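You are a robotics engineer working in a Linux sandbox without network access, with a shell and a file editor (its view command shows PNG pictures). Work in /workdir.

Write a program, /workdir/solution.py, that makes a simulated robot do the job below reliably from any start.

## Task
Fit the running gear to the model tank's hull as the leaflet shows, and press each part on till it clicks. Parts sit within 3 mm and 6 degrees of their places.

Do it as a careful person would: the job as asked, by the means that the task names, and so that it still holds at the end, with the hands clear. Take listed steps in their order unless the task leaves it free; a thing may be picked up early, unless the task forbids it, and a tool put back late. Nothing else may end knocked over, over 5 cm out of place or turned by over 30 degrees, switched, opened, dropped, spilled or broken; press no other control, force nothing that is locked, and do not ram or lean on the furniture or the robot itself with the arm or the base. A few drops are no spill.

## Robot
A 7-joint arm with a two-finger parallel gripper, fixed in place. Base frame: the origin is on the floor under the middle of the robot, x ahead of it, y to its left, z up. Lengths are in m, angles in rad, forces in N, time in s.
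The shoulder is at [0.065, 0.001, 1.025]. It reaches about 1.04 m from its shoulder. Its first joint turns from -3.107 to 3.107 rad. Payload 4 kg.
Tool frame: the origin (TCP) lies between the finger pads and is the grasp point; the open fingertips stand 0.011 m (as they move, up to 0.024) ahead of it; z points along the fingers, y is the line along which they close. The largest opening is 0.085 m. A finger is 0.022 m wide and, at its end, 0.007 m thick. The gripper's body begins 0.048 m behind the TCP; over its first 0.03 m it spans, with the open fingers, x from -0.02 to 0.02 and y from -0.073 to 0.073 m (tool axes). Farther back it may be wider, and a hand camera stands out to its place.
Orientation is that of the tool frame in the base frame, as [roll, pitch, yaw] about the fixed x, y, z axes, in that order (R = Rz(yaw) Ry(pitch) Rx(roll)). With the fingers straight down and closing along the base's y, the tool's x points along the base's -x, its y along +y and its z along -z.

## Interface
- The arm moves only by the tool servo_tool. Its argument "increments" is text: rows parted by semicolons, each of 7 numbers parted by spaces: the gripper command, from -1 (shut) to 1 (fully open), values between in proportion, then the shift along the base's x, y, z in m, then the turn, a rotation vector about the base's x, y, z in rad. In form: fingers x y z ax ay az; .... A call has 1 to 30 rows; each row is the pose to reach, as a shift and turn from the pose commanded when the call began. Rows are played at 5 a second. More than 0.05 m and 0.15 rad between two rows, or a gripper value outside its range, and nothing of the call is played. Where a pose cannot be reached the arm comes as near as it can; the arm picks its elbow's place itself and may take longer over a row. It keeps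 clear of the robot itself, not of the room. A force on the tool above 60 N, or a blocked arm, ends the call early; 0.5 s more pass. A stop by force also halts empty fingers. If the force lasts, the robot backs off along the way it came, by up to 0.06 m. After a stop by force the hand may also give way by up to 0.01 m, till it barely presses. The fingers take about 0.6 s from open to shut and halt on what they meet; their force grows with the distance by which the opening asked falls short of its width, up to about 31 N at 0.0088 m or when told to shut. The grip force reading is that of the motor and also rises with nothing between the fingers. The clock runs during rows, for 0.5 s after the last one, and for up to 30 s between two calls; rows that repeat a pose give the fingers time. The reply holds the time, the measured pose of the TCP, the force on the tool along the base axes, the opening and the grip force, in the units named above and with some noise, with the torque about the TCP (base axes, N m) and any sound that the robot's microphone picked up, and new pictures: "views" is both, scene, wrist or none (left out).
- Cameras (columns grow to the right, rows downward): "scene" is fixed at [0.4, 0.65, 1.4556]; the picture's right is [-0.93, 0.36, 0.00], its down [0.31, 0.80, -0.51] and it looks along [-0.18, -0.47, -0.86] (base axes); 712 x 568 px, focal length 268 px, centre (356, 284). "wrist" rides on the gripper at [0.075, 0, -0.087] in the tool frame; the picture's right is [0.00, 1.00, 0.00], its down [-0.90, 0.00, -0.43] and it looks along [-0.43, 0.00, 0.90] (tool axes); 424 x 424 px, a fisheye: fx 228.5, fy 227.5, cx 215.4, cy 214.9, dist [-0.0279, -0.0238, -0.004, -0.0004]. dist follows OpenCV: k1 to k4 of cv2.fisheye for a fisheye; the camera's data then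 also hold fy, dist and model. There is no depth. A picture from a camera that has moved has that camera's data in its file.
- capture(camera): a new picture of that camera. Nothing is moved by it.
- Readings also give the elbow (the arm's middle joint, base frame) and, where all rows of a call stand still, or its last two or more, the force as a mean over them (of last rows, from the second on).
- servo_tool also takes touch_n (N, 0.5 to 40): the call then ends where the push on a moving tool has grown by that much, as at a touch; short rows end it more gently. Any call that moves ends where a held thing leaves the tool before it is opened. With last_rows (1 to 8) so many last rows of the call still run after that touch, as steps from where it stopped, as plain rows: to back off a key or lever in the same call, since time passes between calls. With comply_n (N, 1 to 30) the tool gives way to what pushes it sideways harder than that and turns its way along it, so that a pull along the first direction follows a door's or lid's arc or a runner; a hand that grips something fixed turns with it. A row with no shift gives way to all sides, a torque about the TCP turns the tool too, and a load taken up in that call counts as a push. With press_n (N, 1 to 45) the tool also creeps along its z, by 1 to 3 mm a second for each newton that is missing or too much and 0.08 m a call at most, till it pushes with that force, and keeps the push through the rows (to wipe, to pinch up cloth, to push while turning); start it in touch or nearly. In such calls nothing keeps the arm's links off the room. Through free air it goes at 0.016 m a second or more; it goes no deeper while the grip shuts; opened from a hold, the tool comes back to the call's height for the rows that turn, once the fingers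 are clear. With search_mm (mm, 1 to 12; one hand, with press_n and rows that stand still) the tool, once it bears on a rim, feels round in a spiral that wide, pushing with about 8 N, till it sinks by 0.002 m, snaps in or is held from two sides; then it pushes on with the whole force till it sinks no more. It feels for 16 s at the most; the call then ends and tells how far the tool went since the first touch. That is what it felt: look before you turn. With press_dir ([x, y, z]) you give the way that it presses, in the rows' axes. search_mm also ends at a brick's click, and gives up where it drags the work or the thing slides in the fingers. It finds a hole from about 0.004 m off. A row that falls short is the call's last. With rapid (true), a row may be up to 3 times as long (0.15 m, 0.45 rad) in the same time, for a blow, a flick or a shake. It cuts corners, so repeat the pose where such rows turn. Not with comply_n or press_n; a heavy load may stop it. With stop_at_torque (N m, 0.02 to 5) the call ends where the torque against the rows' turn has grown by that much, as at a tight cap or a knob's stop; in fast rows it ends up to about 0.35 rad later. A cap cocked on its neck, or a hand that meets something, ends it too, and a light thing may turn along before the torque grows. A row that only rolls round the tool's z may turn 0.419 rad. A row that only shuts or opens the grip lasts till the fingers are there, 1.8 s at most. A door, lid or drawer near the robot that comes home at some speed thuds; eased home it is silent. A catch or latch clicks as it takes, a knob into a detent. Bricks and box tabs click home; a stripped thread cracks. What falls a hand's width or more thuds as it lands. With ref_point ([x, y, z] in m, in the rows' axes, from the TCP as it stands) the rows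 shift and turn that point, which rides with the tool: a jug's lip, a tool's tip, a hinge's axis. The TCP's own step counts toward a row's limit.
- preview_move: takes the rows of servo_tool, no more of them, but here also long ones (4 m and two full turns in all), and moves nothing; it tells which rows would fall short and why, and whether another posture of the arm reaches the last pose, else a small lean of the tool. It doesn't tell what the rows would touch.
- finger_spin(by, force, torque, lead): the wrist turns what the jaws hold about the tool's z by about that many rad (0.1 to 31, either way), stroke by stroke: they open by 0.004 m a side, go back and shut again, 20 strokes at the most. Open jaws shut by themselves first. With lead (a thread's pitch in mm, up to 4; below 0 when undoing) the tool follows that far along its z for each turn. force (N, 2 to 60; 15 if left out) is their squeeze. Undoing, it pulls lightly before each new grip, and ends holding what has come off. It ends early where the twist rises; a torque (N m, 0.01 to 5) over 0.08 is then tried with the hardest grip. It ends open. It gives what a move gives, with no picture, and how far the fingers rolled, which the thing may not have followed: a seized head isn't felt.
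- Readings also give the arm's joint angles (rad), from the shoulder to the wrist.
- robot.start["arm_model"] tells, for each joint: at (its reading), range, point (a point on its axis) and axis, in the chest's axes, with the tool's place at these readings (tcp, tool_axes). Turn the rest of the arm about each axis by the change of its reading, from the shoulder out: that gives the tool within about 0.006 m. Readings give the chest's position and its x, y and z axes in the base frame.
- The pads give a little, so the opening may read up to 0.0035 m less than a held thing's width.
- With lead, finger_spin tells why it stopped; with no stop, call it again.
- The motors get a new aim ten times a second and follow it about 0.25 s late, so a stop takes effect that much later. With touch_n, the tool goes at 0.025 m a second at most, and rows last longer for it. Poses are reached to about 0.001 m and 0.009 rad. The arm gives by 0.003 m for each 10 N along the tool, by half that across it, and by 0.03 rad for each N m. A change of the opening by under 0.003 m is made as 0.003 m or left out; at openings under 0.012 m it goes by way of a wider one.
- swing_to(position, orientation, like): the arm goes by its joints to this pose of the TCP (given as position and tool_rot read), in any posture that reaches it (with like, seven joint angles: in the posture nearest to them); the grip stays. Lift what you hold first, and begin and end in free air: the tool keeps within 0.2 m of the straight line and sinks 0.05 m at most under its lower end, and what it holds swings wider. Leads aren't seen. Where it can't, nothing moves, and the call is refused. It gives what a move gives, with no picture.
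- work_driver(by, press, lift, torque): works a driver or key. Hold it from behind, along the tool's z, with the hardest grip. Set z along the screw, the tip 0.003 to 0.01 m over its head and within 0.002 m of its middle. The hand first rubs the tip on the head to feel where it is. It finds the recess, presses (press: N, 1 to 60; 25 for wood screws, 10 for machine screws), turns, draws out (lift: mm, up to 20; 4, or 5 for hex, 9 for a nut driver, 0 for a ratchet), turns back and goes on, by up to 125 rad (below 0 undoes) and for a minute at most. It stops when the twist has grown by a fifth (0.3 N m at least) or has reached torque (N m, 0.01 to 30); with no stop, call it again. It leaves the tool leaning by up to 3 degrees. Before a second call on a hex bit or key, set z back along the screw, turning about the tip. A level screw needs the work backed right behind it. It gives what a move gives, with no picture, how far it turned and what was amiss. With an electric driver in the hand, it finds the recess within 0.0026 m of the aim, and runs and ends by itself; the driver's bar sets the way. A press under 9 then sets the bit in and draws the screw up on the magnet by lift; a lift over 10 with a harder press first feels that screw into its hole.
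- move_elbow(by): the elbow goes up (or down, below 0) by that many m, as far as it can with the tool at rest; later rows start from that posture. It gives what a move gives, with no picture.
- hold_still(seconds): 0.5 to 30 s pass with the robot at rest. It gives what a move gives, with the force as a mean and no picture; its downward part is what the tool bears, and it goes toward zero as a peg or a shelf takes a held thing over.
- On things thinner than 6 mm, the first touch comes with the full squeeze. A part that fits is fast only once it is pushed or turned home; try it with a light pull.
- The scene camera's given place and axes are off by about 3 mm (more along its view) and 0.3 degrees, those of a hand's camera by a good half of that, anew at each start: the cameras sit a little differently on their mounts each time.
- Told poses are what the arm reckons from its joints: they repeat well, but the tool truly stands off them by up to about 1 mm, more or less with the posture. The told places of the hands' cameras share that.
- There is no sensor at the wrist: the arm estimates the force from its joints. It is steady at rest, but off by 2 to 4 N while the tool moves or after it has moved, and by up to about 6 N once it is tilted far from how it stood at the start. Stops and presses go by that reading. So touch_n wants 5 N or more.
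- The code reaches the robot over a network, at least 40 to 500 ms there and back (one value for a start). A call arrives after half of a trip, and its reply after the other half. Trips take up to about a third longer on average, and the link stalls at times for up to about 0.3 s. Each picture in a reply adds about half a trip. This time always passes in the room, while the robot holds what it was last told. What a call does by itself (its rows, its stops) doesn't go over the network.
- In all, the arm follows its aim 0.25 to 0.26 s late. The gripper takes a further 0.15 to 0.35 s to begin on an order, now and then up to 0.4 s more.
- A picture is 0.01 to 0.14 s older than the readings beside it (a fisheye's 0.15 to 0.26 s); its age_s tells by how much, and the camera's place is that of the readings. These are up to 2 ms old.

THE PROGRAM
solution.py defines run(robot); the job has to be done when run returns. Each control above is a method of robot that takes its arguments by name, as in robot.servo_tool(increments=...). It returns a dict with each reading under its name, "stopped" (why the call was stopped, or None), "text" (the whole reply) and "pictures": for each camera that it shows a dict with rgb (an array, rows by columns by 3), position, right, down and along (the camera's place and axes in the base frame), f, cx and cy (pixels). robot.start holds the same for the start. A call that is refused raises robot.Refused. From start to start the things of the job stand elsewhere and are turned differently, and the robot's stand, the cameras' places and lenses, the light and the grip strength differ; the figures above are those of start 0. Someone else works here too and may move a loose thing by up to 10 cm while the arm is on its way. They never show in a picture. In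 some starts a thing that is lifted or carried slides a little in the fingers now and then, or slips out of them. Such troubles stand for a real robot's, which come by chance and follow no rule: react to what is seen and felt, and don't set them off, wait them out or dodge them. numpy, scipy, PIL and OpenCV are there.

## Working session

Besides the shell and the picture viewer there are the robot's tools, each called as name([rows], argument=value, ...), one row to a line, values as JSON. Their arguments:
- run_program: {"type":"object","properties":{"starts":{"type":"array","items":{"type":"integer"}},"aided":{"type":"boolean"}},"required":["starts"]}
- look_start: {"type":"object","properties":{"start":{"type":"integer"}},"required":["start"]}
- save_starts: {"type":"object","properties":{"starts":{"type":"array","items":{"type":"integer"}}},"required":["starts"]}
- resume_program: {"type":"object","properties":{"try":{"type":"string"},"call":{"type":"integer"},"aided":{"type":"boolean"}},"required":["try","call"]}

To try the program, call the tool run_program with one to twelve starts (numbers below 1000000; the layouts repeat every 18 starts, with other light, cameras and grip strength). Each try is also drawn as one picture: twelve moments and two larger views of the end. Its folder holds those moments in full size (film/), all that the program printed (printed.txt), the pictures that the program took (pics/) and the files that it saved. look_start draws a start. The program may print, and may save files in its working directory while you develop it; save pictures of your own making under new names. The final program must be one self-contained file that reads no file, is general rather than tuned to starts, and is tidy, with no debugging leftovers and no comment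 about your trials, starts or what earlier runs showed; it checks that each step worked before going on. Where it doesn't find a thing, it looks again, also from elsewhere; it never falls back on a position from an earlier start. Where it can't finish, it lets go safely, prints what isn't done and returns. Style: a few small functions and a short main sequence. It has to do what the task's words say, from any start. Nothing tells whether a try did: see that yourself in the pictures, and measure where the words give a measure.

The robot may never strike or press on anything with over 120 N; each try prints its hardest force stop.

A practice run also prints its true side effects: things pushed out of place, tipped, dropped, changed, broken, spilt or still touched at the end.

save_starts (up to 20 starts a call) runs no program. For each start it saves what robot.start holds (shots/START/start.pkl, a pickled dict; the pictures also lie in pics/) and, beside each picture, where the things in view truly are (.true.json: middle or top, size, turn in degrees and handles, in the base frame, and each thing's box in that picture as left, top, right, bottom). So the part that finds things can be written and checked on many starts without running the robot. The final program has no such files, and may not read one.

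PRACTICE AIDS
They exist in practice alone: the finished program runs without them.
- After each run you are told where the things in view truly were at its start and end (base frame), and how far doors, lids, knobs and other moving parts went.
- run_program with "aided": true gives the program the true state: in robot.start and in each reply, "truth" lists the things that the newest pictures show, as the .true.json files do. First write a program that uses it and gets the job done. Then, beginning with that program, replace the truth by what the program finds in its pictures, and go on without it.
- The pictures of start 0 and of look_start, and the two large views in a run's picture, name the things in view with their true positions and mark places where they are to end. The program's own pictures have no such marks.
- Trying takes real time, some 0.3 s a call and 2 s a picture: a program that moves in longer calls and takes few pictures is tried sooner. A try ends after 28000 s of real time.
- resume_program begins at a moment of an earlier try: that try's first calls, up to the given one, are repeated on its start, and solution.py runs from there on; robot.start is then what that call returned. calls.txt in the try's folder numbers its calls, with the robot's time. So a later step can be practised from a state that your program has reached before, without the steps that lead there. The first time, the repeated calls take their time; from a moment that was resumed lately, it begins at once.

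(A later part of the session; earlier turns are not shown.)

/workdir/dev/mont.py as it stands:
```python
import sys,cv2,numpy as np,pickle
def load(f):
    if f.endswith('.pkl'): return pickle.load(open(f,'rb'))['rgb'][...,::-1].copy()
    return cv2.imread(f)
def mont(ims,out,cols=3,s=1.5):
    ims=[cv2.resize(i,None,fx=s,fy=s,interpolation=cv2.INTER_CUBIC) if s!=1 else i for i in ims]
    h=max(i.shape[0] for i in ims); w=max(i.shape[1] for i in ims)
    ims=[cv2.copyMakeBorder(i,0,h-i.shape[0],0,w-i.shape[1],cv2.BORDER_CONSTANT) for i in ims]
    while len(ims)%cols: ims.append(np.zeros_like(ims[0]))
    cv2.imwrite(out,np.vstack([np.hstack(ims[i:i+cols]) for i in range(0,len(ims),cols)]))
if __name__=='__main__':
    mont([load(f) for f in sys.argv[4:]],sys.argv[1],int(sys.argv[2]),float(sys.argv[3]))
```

View /workdir/v/a.png

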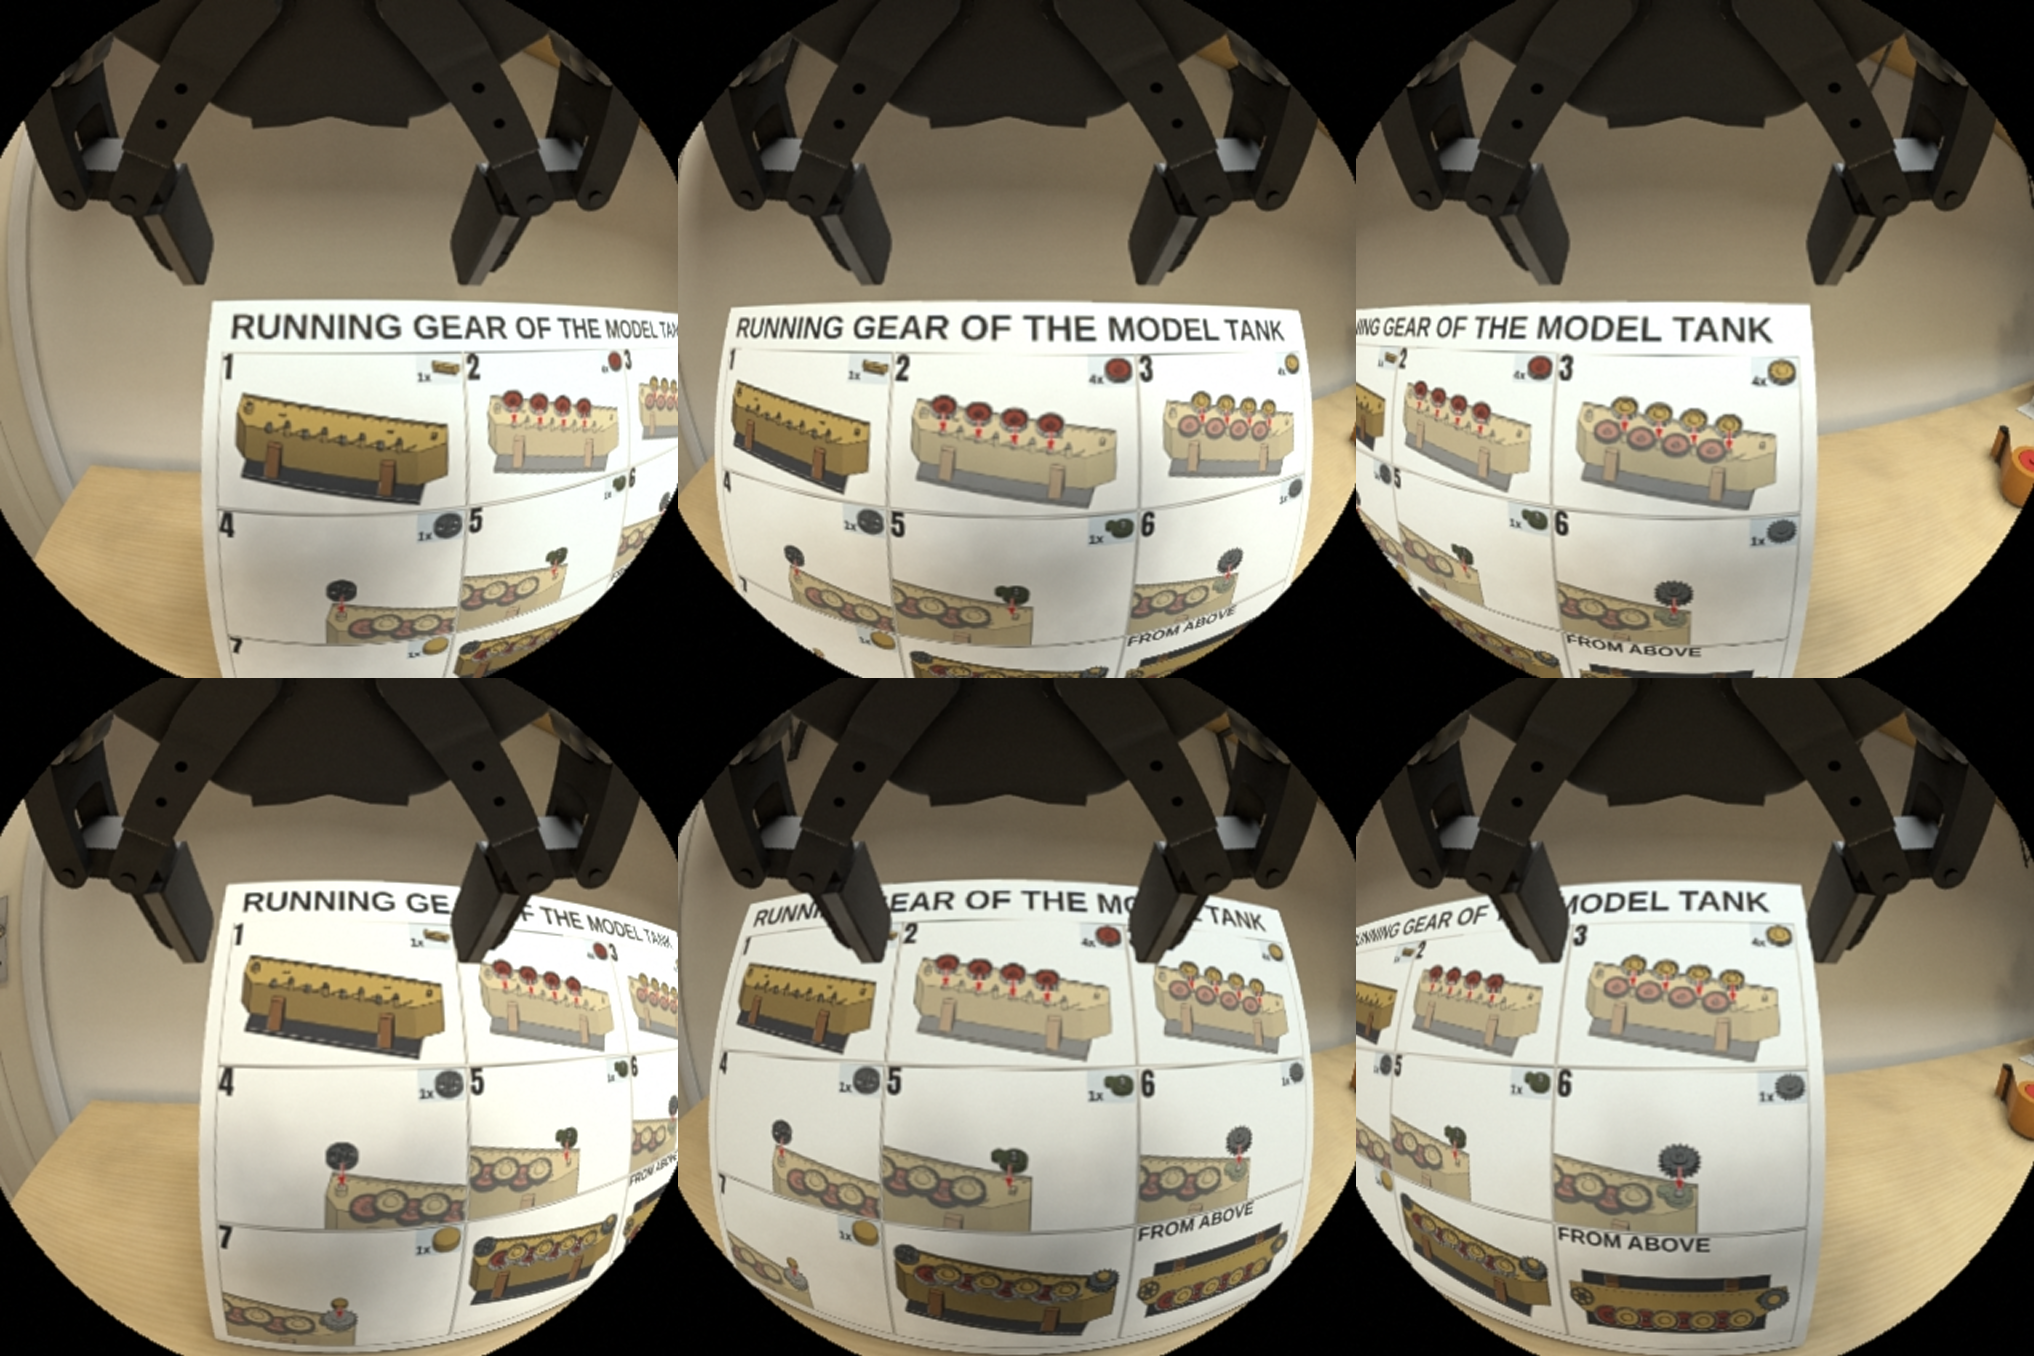

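View /workdir/v/b.png

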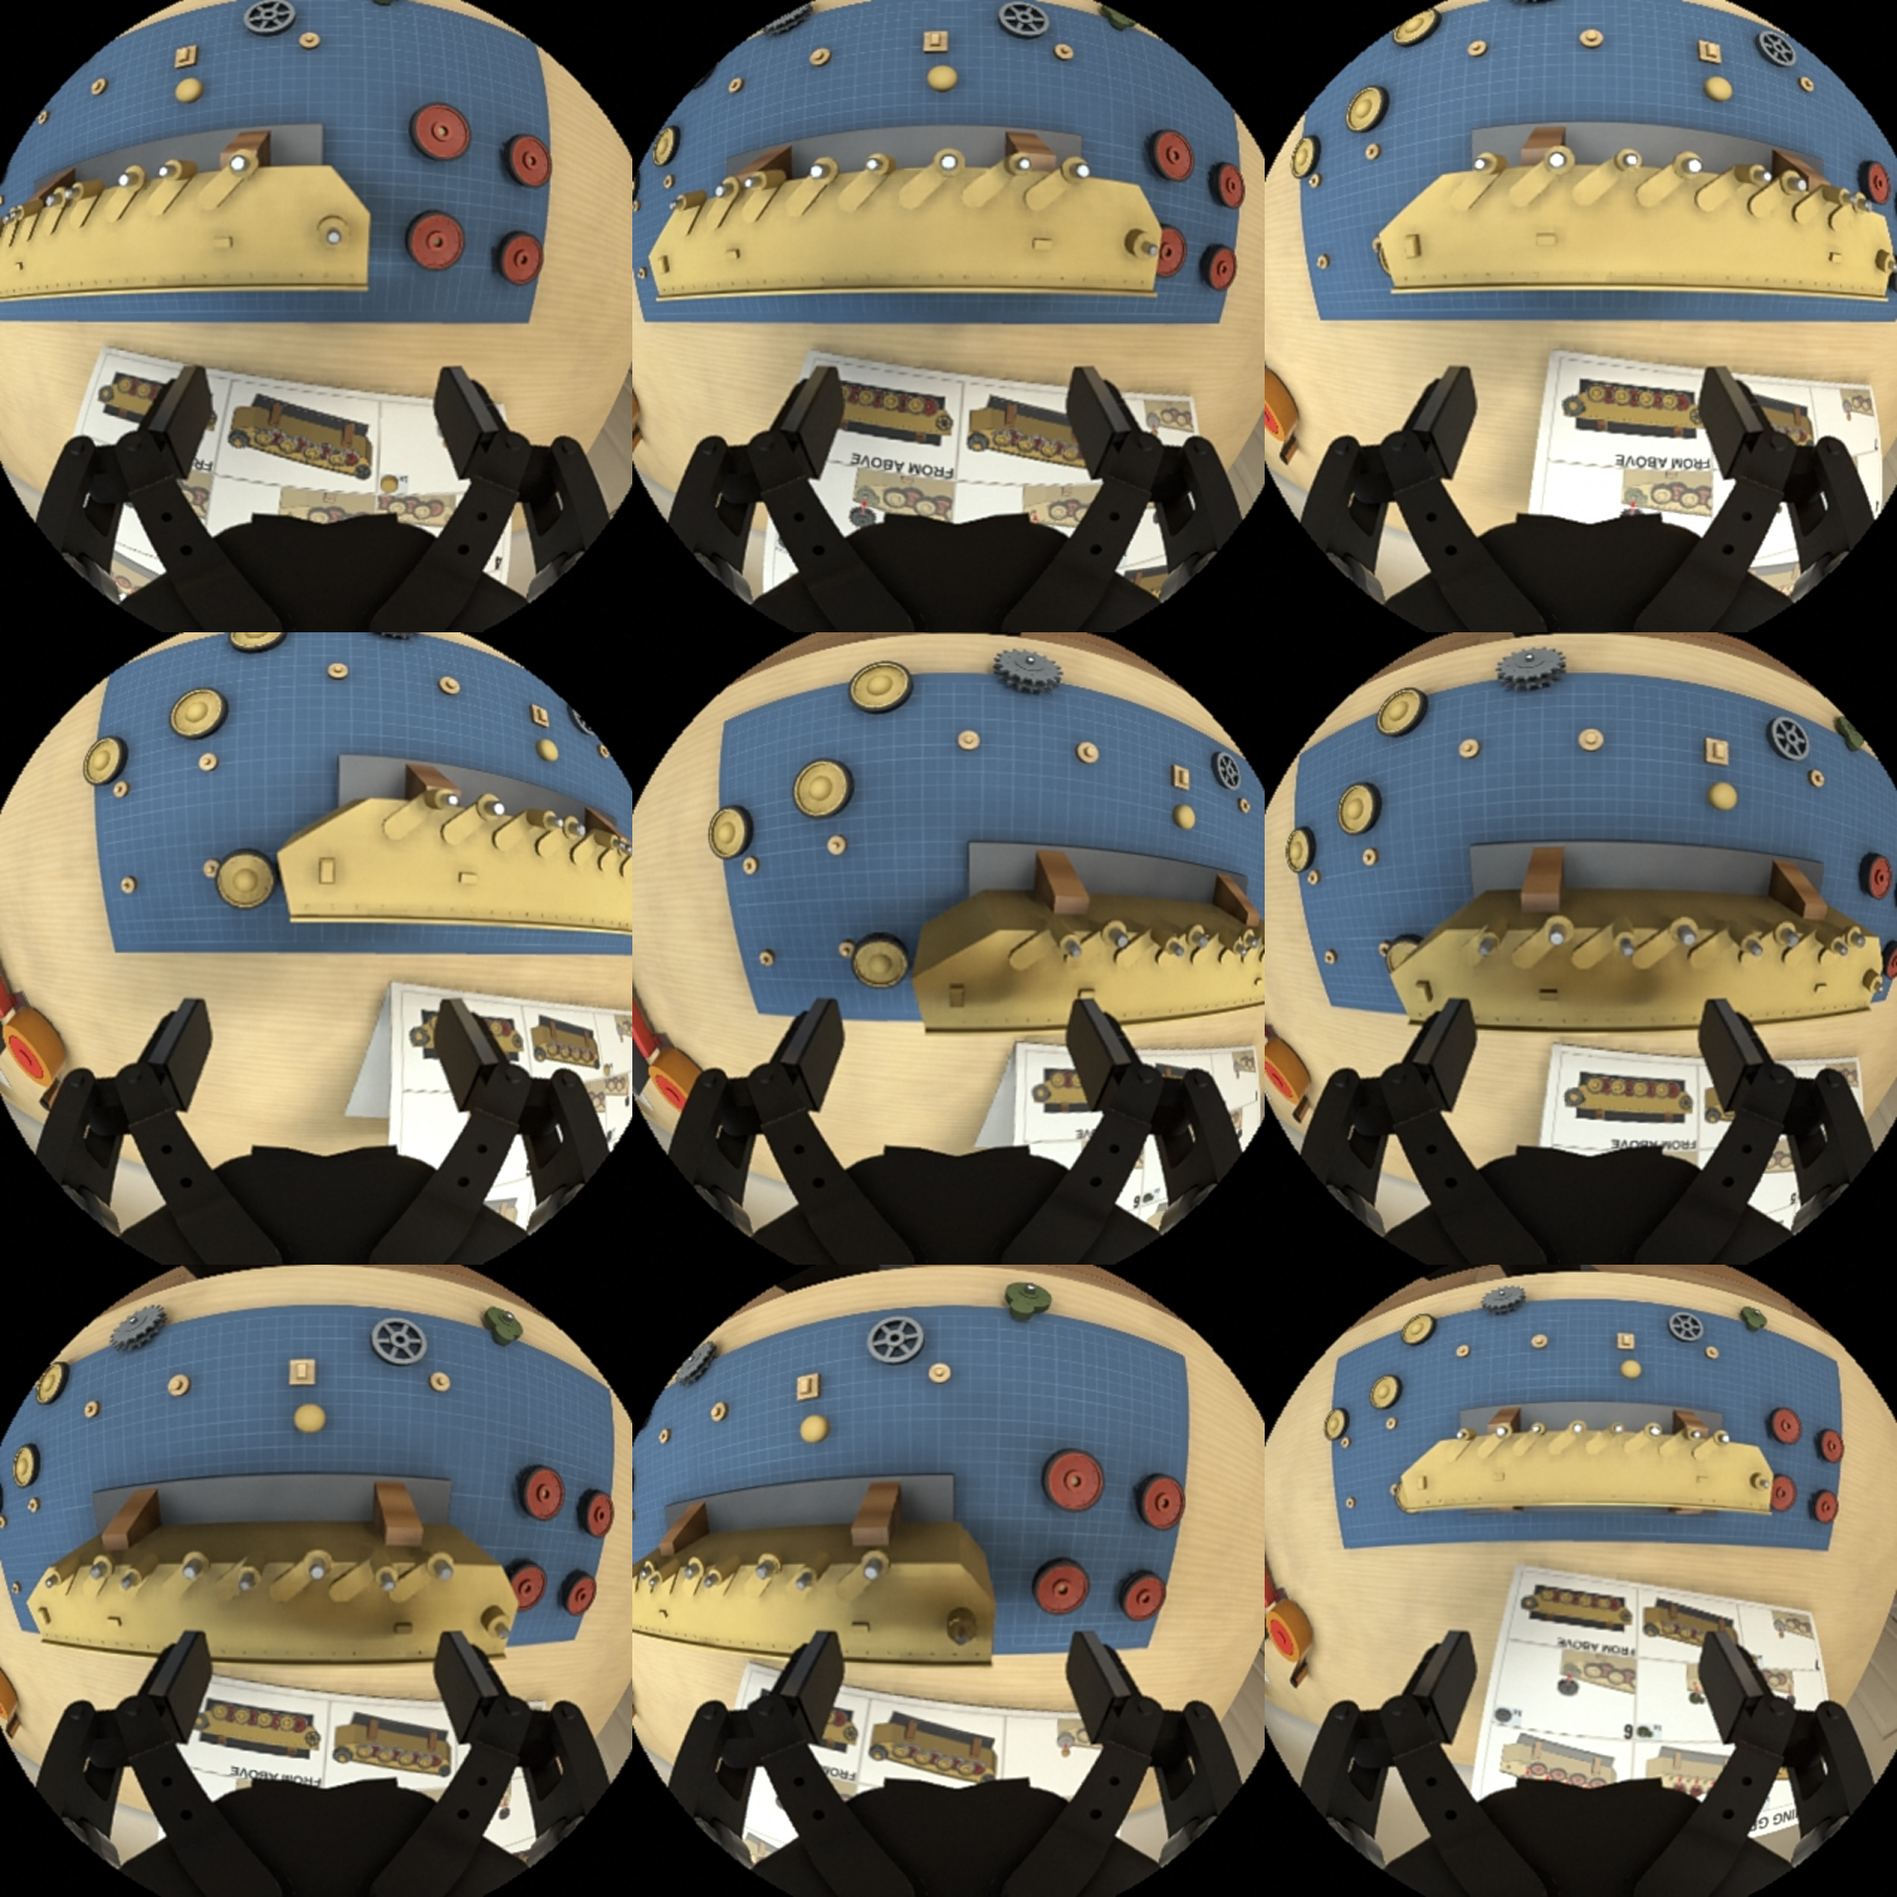

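View /workdir/v/c.png

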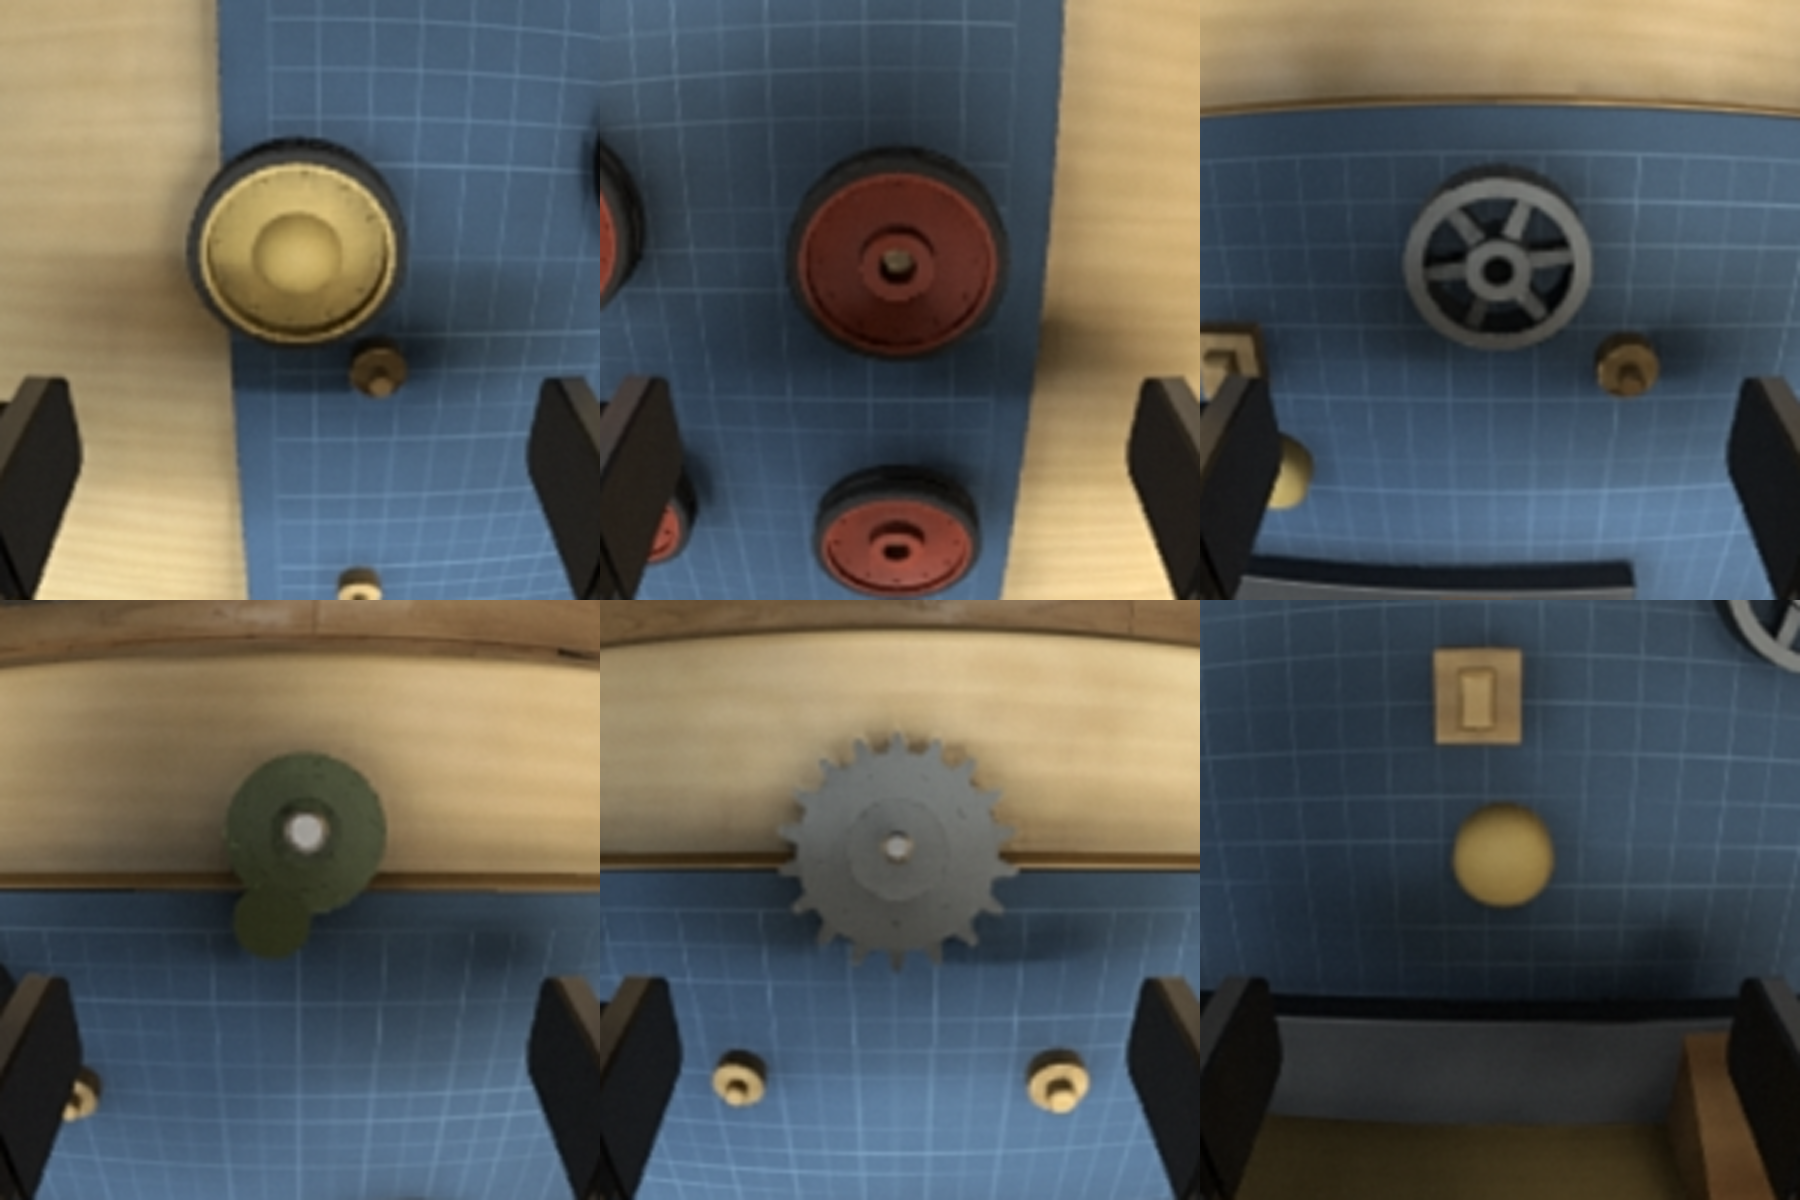

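```bash
cd /workdir; cat > dev/cam.py <<'EOF'
import pickle,glob,numpy as np,cv2
from scipy.spatial.transform import Rotation as Rot
from mont import mont
A=np.array
def rv(v): return Rot.from_rotvec(v).as_matrix()
def L(f): return pickle.load(open(f,'rb'))
def axes(p): return A([p['right'],p['down'],p['along']])
def proj(p,X):
    c=(A(X)-p['position'])@axes(p).T
    if 'dist' not in p: return c[...,:2]/c[...,2:]*p['f']+[p['cx'],p['cy']]
    r=np.hypot(c[...,0],c[...,1])+1e-12; t=np.arctan2(r,c[...,2]); k=p['dist']
    d=t*(1+k[0]*t**2+k[1]*t**4+k[2]*t**6+k[3]*t**8)/r
    return np.stack([c[...,0]*d*p['f']+p['cx'],c[...,1]*d*p['fy']+p['cy']],-1)
def ray(p,uv):
    m=(A(uv,float)-[p['cx'],p['cy']])/[p['f'],p['fy']]; td=np.linalg.norm(m,axis=-1); t=td.copy(); k=p['dist']
    for _ in range(30): t=td/(1+k[0]*t**2+k[1]*t**4+k[2]*t**6+k[3]*t**8)
    return np.concatenate([m*(np.sin(t)/td)[...,None],np.cos(t)[...,None]],-1)@axes(p)
def ortho(p,o,ex,ey,w,h,s):
    u,v=np.meshgrid((np.arange(w)-w//2)*s,(np.arange(h)-h//2)*s)
    X=A(o)+u[...,None]*A(ex)+v[...,None]*A(ey)
    q=proj(p,X).astype(np.float32)
    return cv2.remap(p['rgb'][...,::-1].copy(),q[...,0],q[...,1],cv2.INTER_CUBIC)
EOF
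cat > /tmp/t.py <<'EOF'
import sys;sys.path.insert(0,'dev')
from cam import *
import json
fs=sorted(glob.glob('runs/003_start9/*.pkl')); P=[L(f) for f in fs]
B=rv([0,0,np.radians(-9)]); up=B@A([0.47,0,0.88]); rt=B@A([0,-1,0])
o=A([0.70,0.215,0.873])
ims=[ortho(P[4],o-up*0.03,rt,-up,640,420,0.00022),ortho(P[3],o+rt*0.135-up*0.03,rt,-up,640,420,0.00022),ortho(P[4],o-up*0.11,rt,-up,640,420,0.00025),ortho(P[3],o+rt*0.135-up*0.11,rt,-up,640,420,0.00025)]
mont(ims,'v/a.png',2,1)
for i in range(18):
    t=json.load(open(f'shots/{i}/pics/000_scene.true.json'))['things']
    t2=json.load(open(f'shots/{i}/pics/000_wrist.true.json'))['things']
    inn=[x for x in t if x['name'].startswith('inner')]
    R=rv([0,0,np.radians(inn[0]['yaw'])]); c=np.mean([x['centre'] for x in inn],0)-R@A([-0.258,0.032,0])
    s=f'{i} c={c[:2].round(3)} yaw={inn[0]["yaw"]}: '
    for x in t+[x for x in t2 if 'leaf' in x['name']]:
        if x['name'].startswith('inner') or x['name'] in('tank hull','tank project board'): continue
        q=(A(x['centre'])-c)@R*1000
        s+=f"{x['name'][:3]}({q[0]:.0f},{q[1]:.0f}{',t%d'%x['tilt'] if x['tilt'] else ''}{',y%d'%(x['yaw']-inn[0]['yaw']) if 'leaf' in x['name'] else ''}) "
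    print(s)
print(P[6]['reply'].keys(), P[6]['position'],P[6]['right'],P[6]['tcp'],P[6]['age_s'])
for p in P[5:12]: print((p['position']-p['tcp'])@p['R'], (axes(p)@p['R']).round(4).ravel())
EOF
python3 /tmp/t.py
```

```text
0 c=[0.407 0.407] yaw=-45.0: out(215,107) out(280,-96) out(187,-95) out(308,123) idl(-283,-89) fin(244,-27,t14) dri(-43,-50) spr(-15,-111) 
1 c=[0.3   0.371] yaw=-45.0: out(222,96,t10) out(299,129) out(197,-93) out(293,-94) idl(-296,154,t21) fin(-244,-134) dri(28,-119) spr(235,-33) 
2 c=[0.625 0.   ] yaw=-90.0: out(216,133) out(324,74,t14) out(300,136) out(296,-4) idl(-79,-74) fin(-283,-90) dri(203,-152,t23) spr(293,-98) 
3 c=[0.336 0.336] yaw=-45.0: out(221,68) out(340,-88,t23) out(68,-131) out(311,131) idl(-304,137) fin(-2,-61) dri(-115,-124) spr(317,28) 
4 c=[0.336 0.336] yaw=-45.0: out(221,68) out(340,-88,t22) out(26,-59) out(325,7) idl(133,-145,t31) fin(-190,-100) dri(219,-96) spr(-37,-137) 
5 c=[0.336 0.336] yaw=-45.0: out(164,152,t20) out(311,-112) out(219,-94) out(346,83,t18) idl(-311,-71) fin(149,-63,t14) dri(48,-82) spr(289,-52) tan(113,337,y-12) tan(113,337,y-12) 
6 c=[0.407 0.407] yaw=-45.0: out(232,98) out(267,-84) out(271,-7,t10) out(328,68) idl(156,-76) fin(-327,-94) dri(-139,-132) spr(-85,-44) 
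7 c=[0.371 0.371] yaw=-45.0: out(207,128) out(302,-58) out(213,-91) out(120,-154,t19) idl(-199,-119) fin(33,-151,t25) dri(-105,-147,t28) spr(-97,-75) 
8 c=[0.425 0.   ] yaw=-90.0: out(220,68) out(301,127) out(104,-102) out(280,-28,t9) idl(-138,-129) fin(-57,-110) dri(173,-134) spr(273,-98) 
9 c=[0.425 0.1  ] yaw=-90.0: out(194,77,t10) out(314,-34) out(229,-54) out(189,-128) idl(-101,-109) fin(-190,-151,t22) dri(89,-147,t28) spr(-43,-49) tan(-111,298,y-9) tan(-111,298,y-9) 
10 c=[0.336 0.477] yaw=-45.0: out(222,149,t23) out(300,21,t10) out(186,-105) out(340,157,t16) idl(-184,-134) fin(-256,-95) dri(12,-108) spr(187,-6) 
11 c=[ 0.407 -0.265] yaw=-135.0: out(233,98) out(217,17) out(346,144,t18) out(347,-64,t17) idl(-260,-127) fin(270,-81) dri(72,-58) spr(138,-184,t90) 
12 c=[0.475 0.   ] yaw=-90.0: out(233,166) out(150,-54) out(59,-160,t16) out(347,-8,t17) idl(-115,-137) fin(-250,-117) dri(237,-83) spr(204,15) 
13 c=[0.336 0.407] yaw=-45.0: out(95,157,t17) out(324,81) out(17,-96) out(168,-137) idl(-221,-147,t28) fin(-101,-154,t22) dri(269,-76) spr(218,42) 
14 c=[0.23  0.442] yaw=-45.0: out(90,155,t18) out(303,101,t10) out(307,-106) out(221,-77) idl(-166,-102) fin(-40,-132) dri(146,-153,t19) spr(-101,-152) 
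15 c=[0.371 0.442] yaw=-45.0: out(213,108) out(348,66,t17) out(150,-136) out(346,-31,t18) idl(48,-82) fin(-255,-105) dri(259,-118) spr(191,-30) 
16 c=[0.525 0.   ] yaw=-90.0: out(128,160,t16) out(247,-123) out(78,-77) out(224,26) idl(-337,-75,t29) fin(-213,-91) dri(-107,-122) spr(187,-126) 
17 c=[0.336 0.336] yaw=-45.0: out(208,137) out(338,17,t23) out(54,-124) out(189,-77) idl(-162,-59) fin(-20,-102) dri(302,-83) spr(-199,-128) 
dict_keys(['stopped', 'text', 'taken']) [0.447  0.2391 0.9956] [ 0.002   1.     -0.0016] [0.5218 0.2395 0.9069] 0.199
[ 0.07474253 -0.00110852 -0.08807613] [ 8.000e-04  1.000e+00 -1.000e-04 -9.024e-01  9.000e-04 -4.309e-01
 -4.309e-01  5.000e-04  9.024e-01]
[ 0.07541833 -0.00065956 -0.0881733 ] [-4.000e-04  1.000e+00  0.000e+00 -9.023e-01 -3.000e-04 -4.312e-01
 -4.312e-01 -2.000e-04  9.023e-01]
[ 0.07534133 -0.00057158 -0.08822407] [-2.000e-04  1.000e+00  1.100e-03 -9.032e-01  3.000e-04 -4.293e-01
 -4.293e-01 -1.100e-03  9.032e-01]
[ 0.07495917 -0.00047965 -0.08817677] [ 2.000e-04  1.000e+00  1.200e-03 -9.028e-01  7.000e-04 -4.302e-01
 -4.302e-01 -1.000e-03  9.028e-01]
[ 0.07542439 -0.00041999 -0.08815047] [-7.000e-04  1.000e+00  1.700e-03 -9.028e-01  3.000e-04 -4.302e-01
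 -4.302e-01 -1.900e-03  9.028e-01]
[ 0.07542355 -0.00047261 -0.0883499 ] [ 2.000e-04  1.000e+00  4.000e-04 -9.031e-01  4.000e-04 -4.294e-01
 -4.294e-01 -2.000e-04  9.031e-01]
[ 0.07527492 -0.0005266  -0.08815395] [ 9.000e-04  1.000e+00  1.600e-03 -9.031e-01  1.400e-03 -4.295e-01
 -4.296e-01 -1.000e-03  9.031e-01]
```

View /workdir/v/a.png

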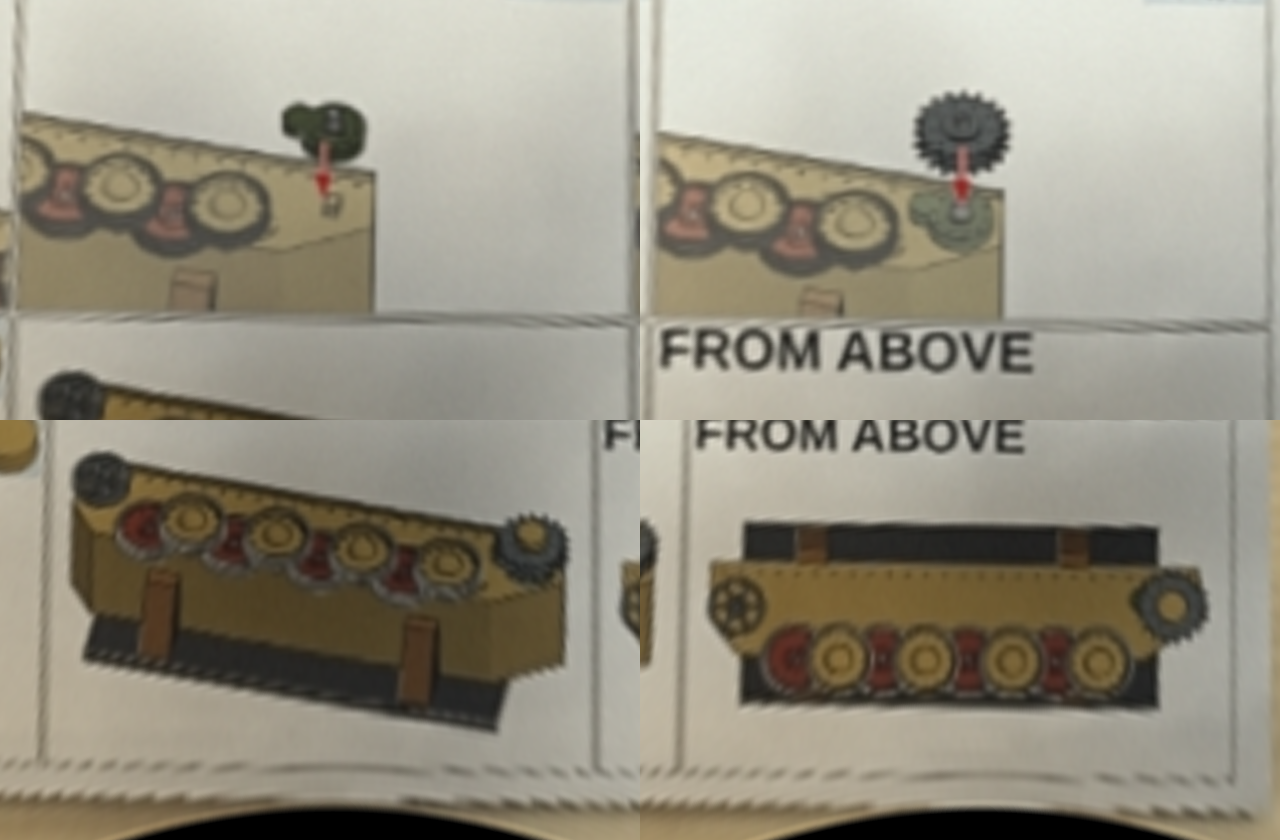

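```bash
cd /workdir; cat > /tmp/t.py <<'EOF'
import sys;sys.path.insert(0,'dev')
from cam import *
fs=sorted(glob.glob('runs/003_start9/*.pkl')); P=[L(f) for f in fs]
R=rv([0,0,-np.pi/2]); c=A([0.425,0.1,0.751])
idx=[6,7,8,9,11,12,13,14,15]
def tri(pts):
    M=np.zeros((3,3)); b=np.zeros(3); obs=[]
    for x,y in pts:
        p=P[idx[int(y//636)*3+int(x//636)]]; uv=(A([x%636,y%636])+.5)/1.5-.5
        d=ray(p,uv); Q=np.eye(3)-np.outer(d,d); M+=Q; b+=Q@p['position']; obs.append((p,uv))
    X=np.linalg.solve(M,b)
    return ((X-c)@R*1000).round(1),[round(float(np.linalg.norm(proj(p,X)-uv)),1) for p,uv in obs]
print('idler',tri([(335,238),(1158,250),(1507-0,1) if 0 else (507,1641),(966,1643)]))
print('a1',tri([(239,164),(1089,172),(446,1581),(877,1582)]))
print('a2',tri([(166,172),(1030,165),(389,1588),(800,1588),(1858,198)]))
print('a3',tri([(124,181),(954,163),(319,1581),(767,1582),(1812,185)]))
print('a4',tri([(877,165),(1776,177),(246,1588)]))
print('a5',tri([(821,172),(1704,167),(190,1581),(1697,943)]))
print('a6',tri([(753,184),(1640,161),(1636,955),(126,1588)]))
print('a7',tri([(726,191),(1566,161),(1565,943),(502,813),(1127,945)]))
print('a8',tri([(1489,164),(456,804),(1493,955),(1081,956)]))
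print('key',tri([(1420,247),(329,875),(962,1001),(1430,997)]))
print('backL',tri([(370,290),(1163,296),(508,1664),(997,1672)]))
print('backR',tri([(661,299),(1400,291),(292,924),(931,1034),(1416,1027)]))
print('noseR',tri([(653,262),(1387,240),(279,857),(1397,980)]))
print('cornL',tri([(372,214),(1168,231)]))
ims=[ortho(P[i],c+R@[0,0.04,0.095],R[:,0],-R[:,1],1800,520,0.0002) for i in (6,7,8,9)]
mont(ims,'v/a.png',1,1)
EOF
python3 /tmp/t.py
```

```text
idler (array([-143.6,   48.1,  104.6]), [1.3, 1.3, 0.3, 2.2])
a1 (array([-104.4,   16.5,  103.2]), [0.3, 1.7, 1.8, 0.8])
a2 (array([-75.3,  15.6, 114.3]), [1.1, 3.8, 1.7, 3.8, 1.0])
a3 (array([-48.6,  16.1, 104.8]), [0.5, 0.2, 1.2, 0.7, 0.8])
a4 (array([-20.4,  15.5, 115.7]), [0.7, 2.4, 2.8])
a5 (array([  7.9,  15.9, 104.2]), [0.5, 1.8, 0.9, 0.9])
a6 (array([ 36. ,  15.6, 115.6]), [0.9, 2.2, 1.0, 2.7])
a7 (array([ 63.2,  15.9, 104. ]), [0.9, 0.8, 1.4, 1.8, 1.1])
a8 (array([ 91.1,  15.7, 116.7]), [0.3, 2.0, 0.5, 1.5])
key (array([138.6,  51. ,  93. ]), [0.7, 1.3, 0.9, 1.1])
backL (array([-161.1,   76.1,   90.5]), [1.2, 1.9, 1.0, 1.7])
backR (array([155.6,  73.6,  92.1]), [0.3, 1.2, 2.1, 2.1, 1.0])
noseR (array([161.3,  44.9,  89. ]), [1.6, 1.7, 2.6, 2.0])
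cornL (array([-161.1,   40.4,   88. ]), [0.1, 0.1])
```

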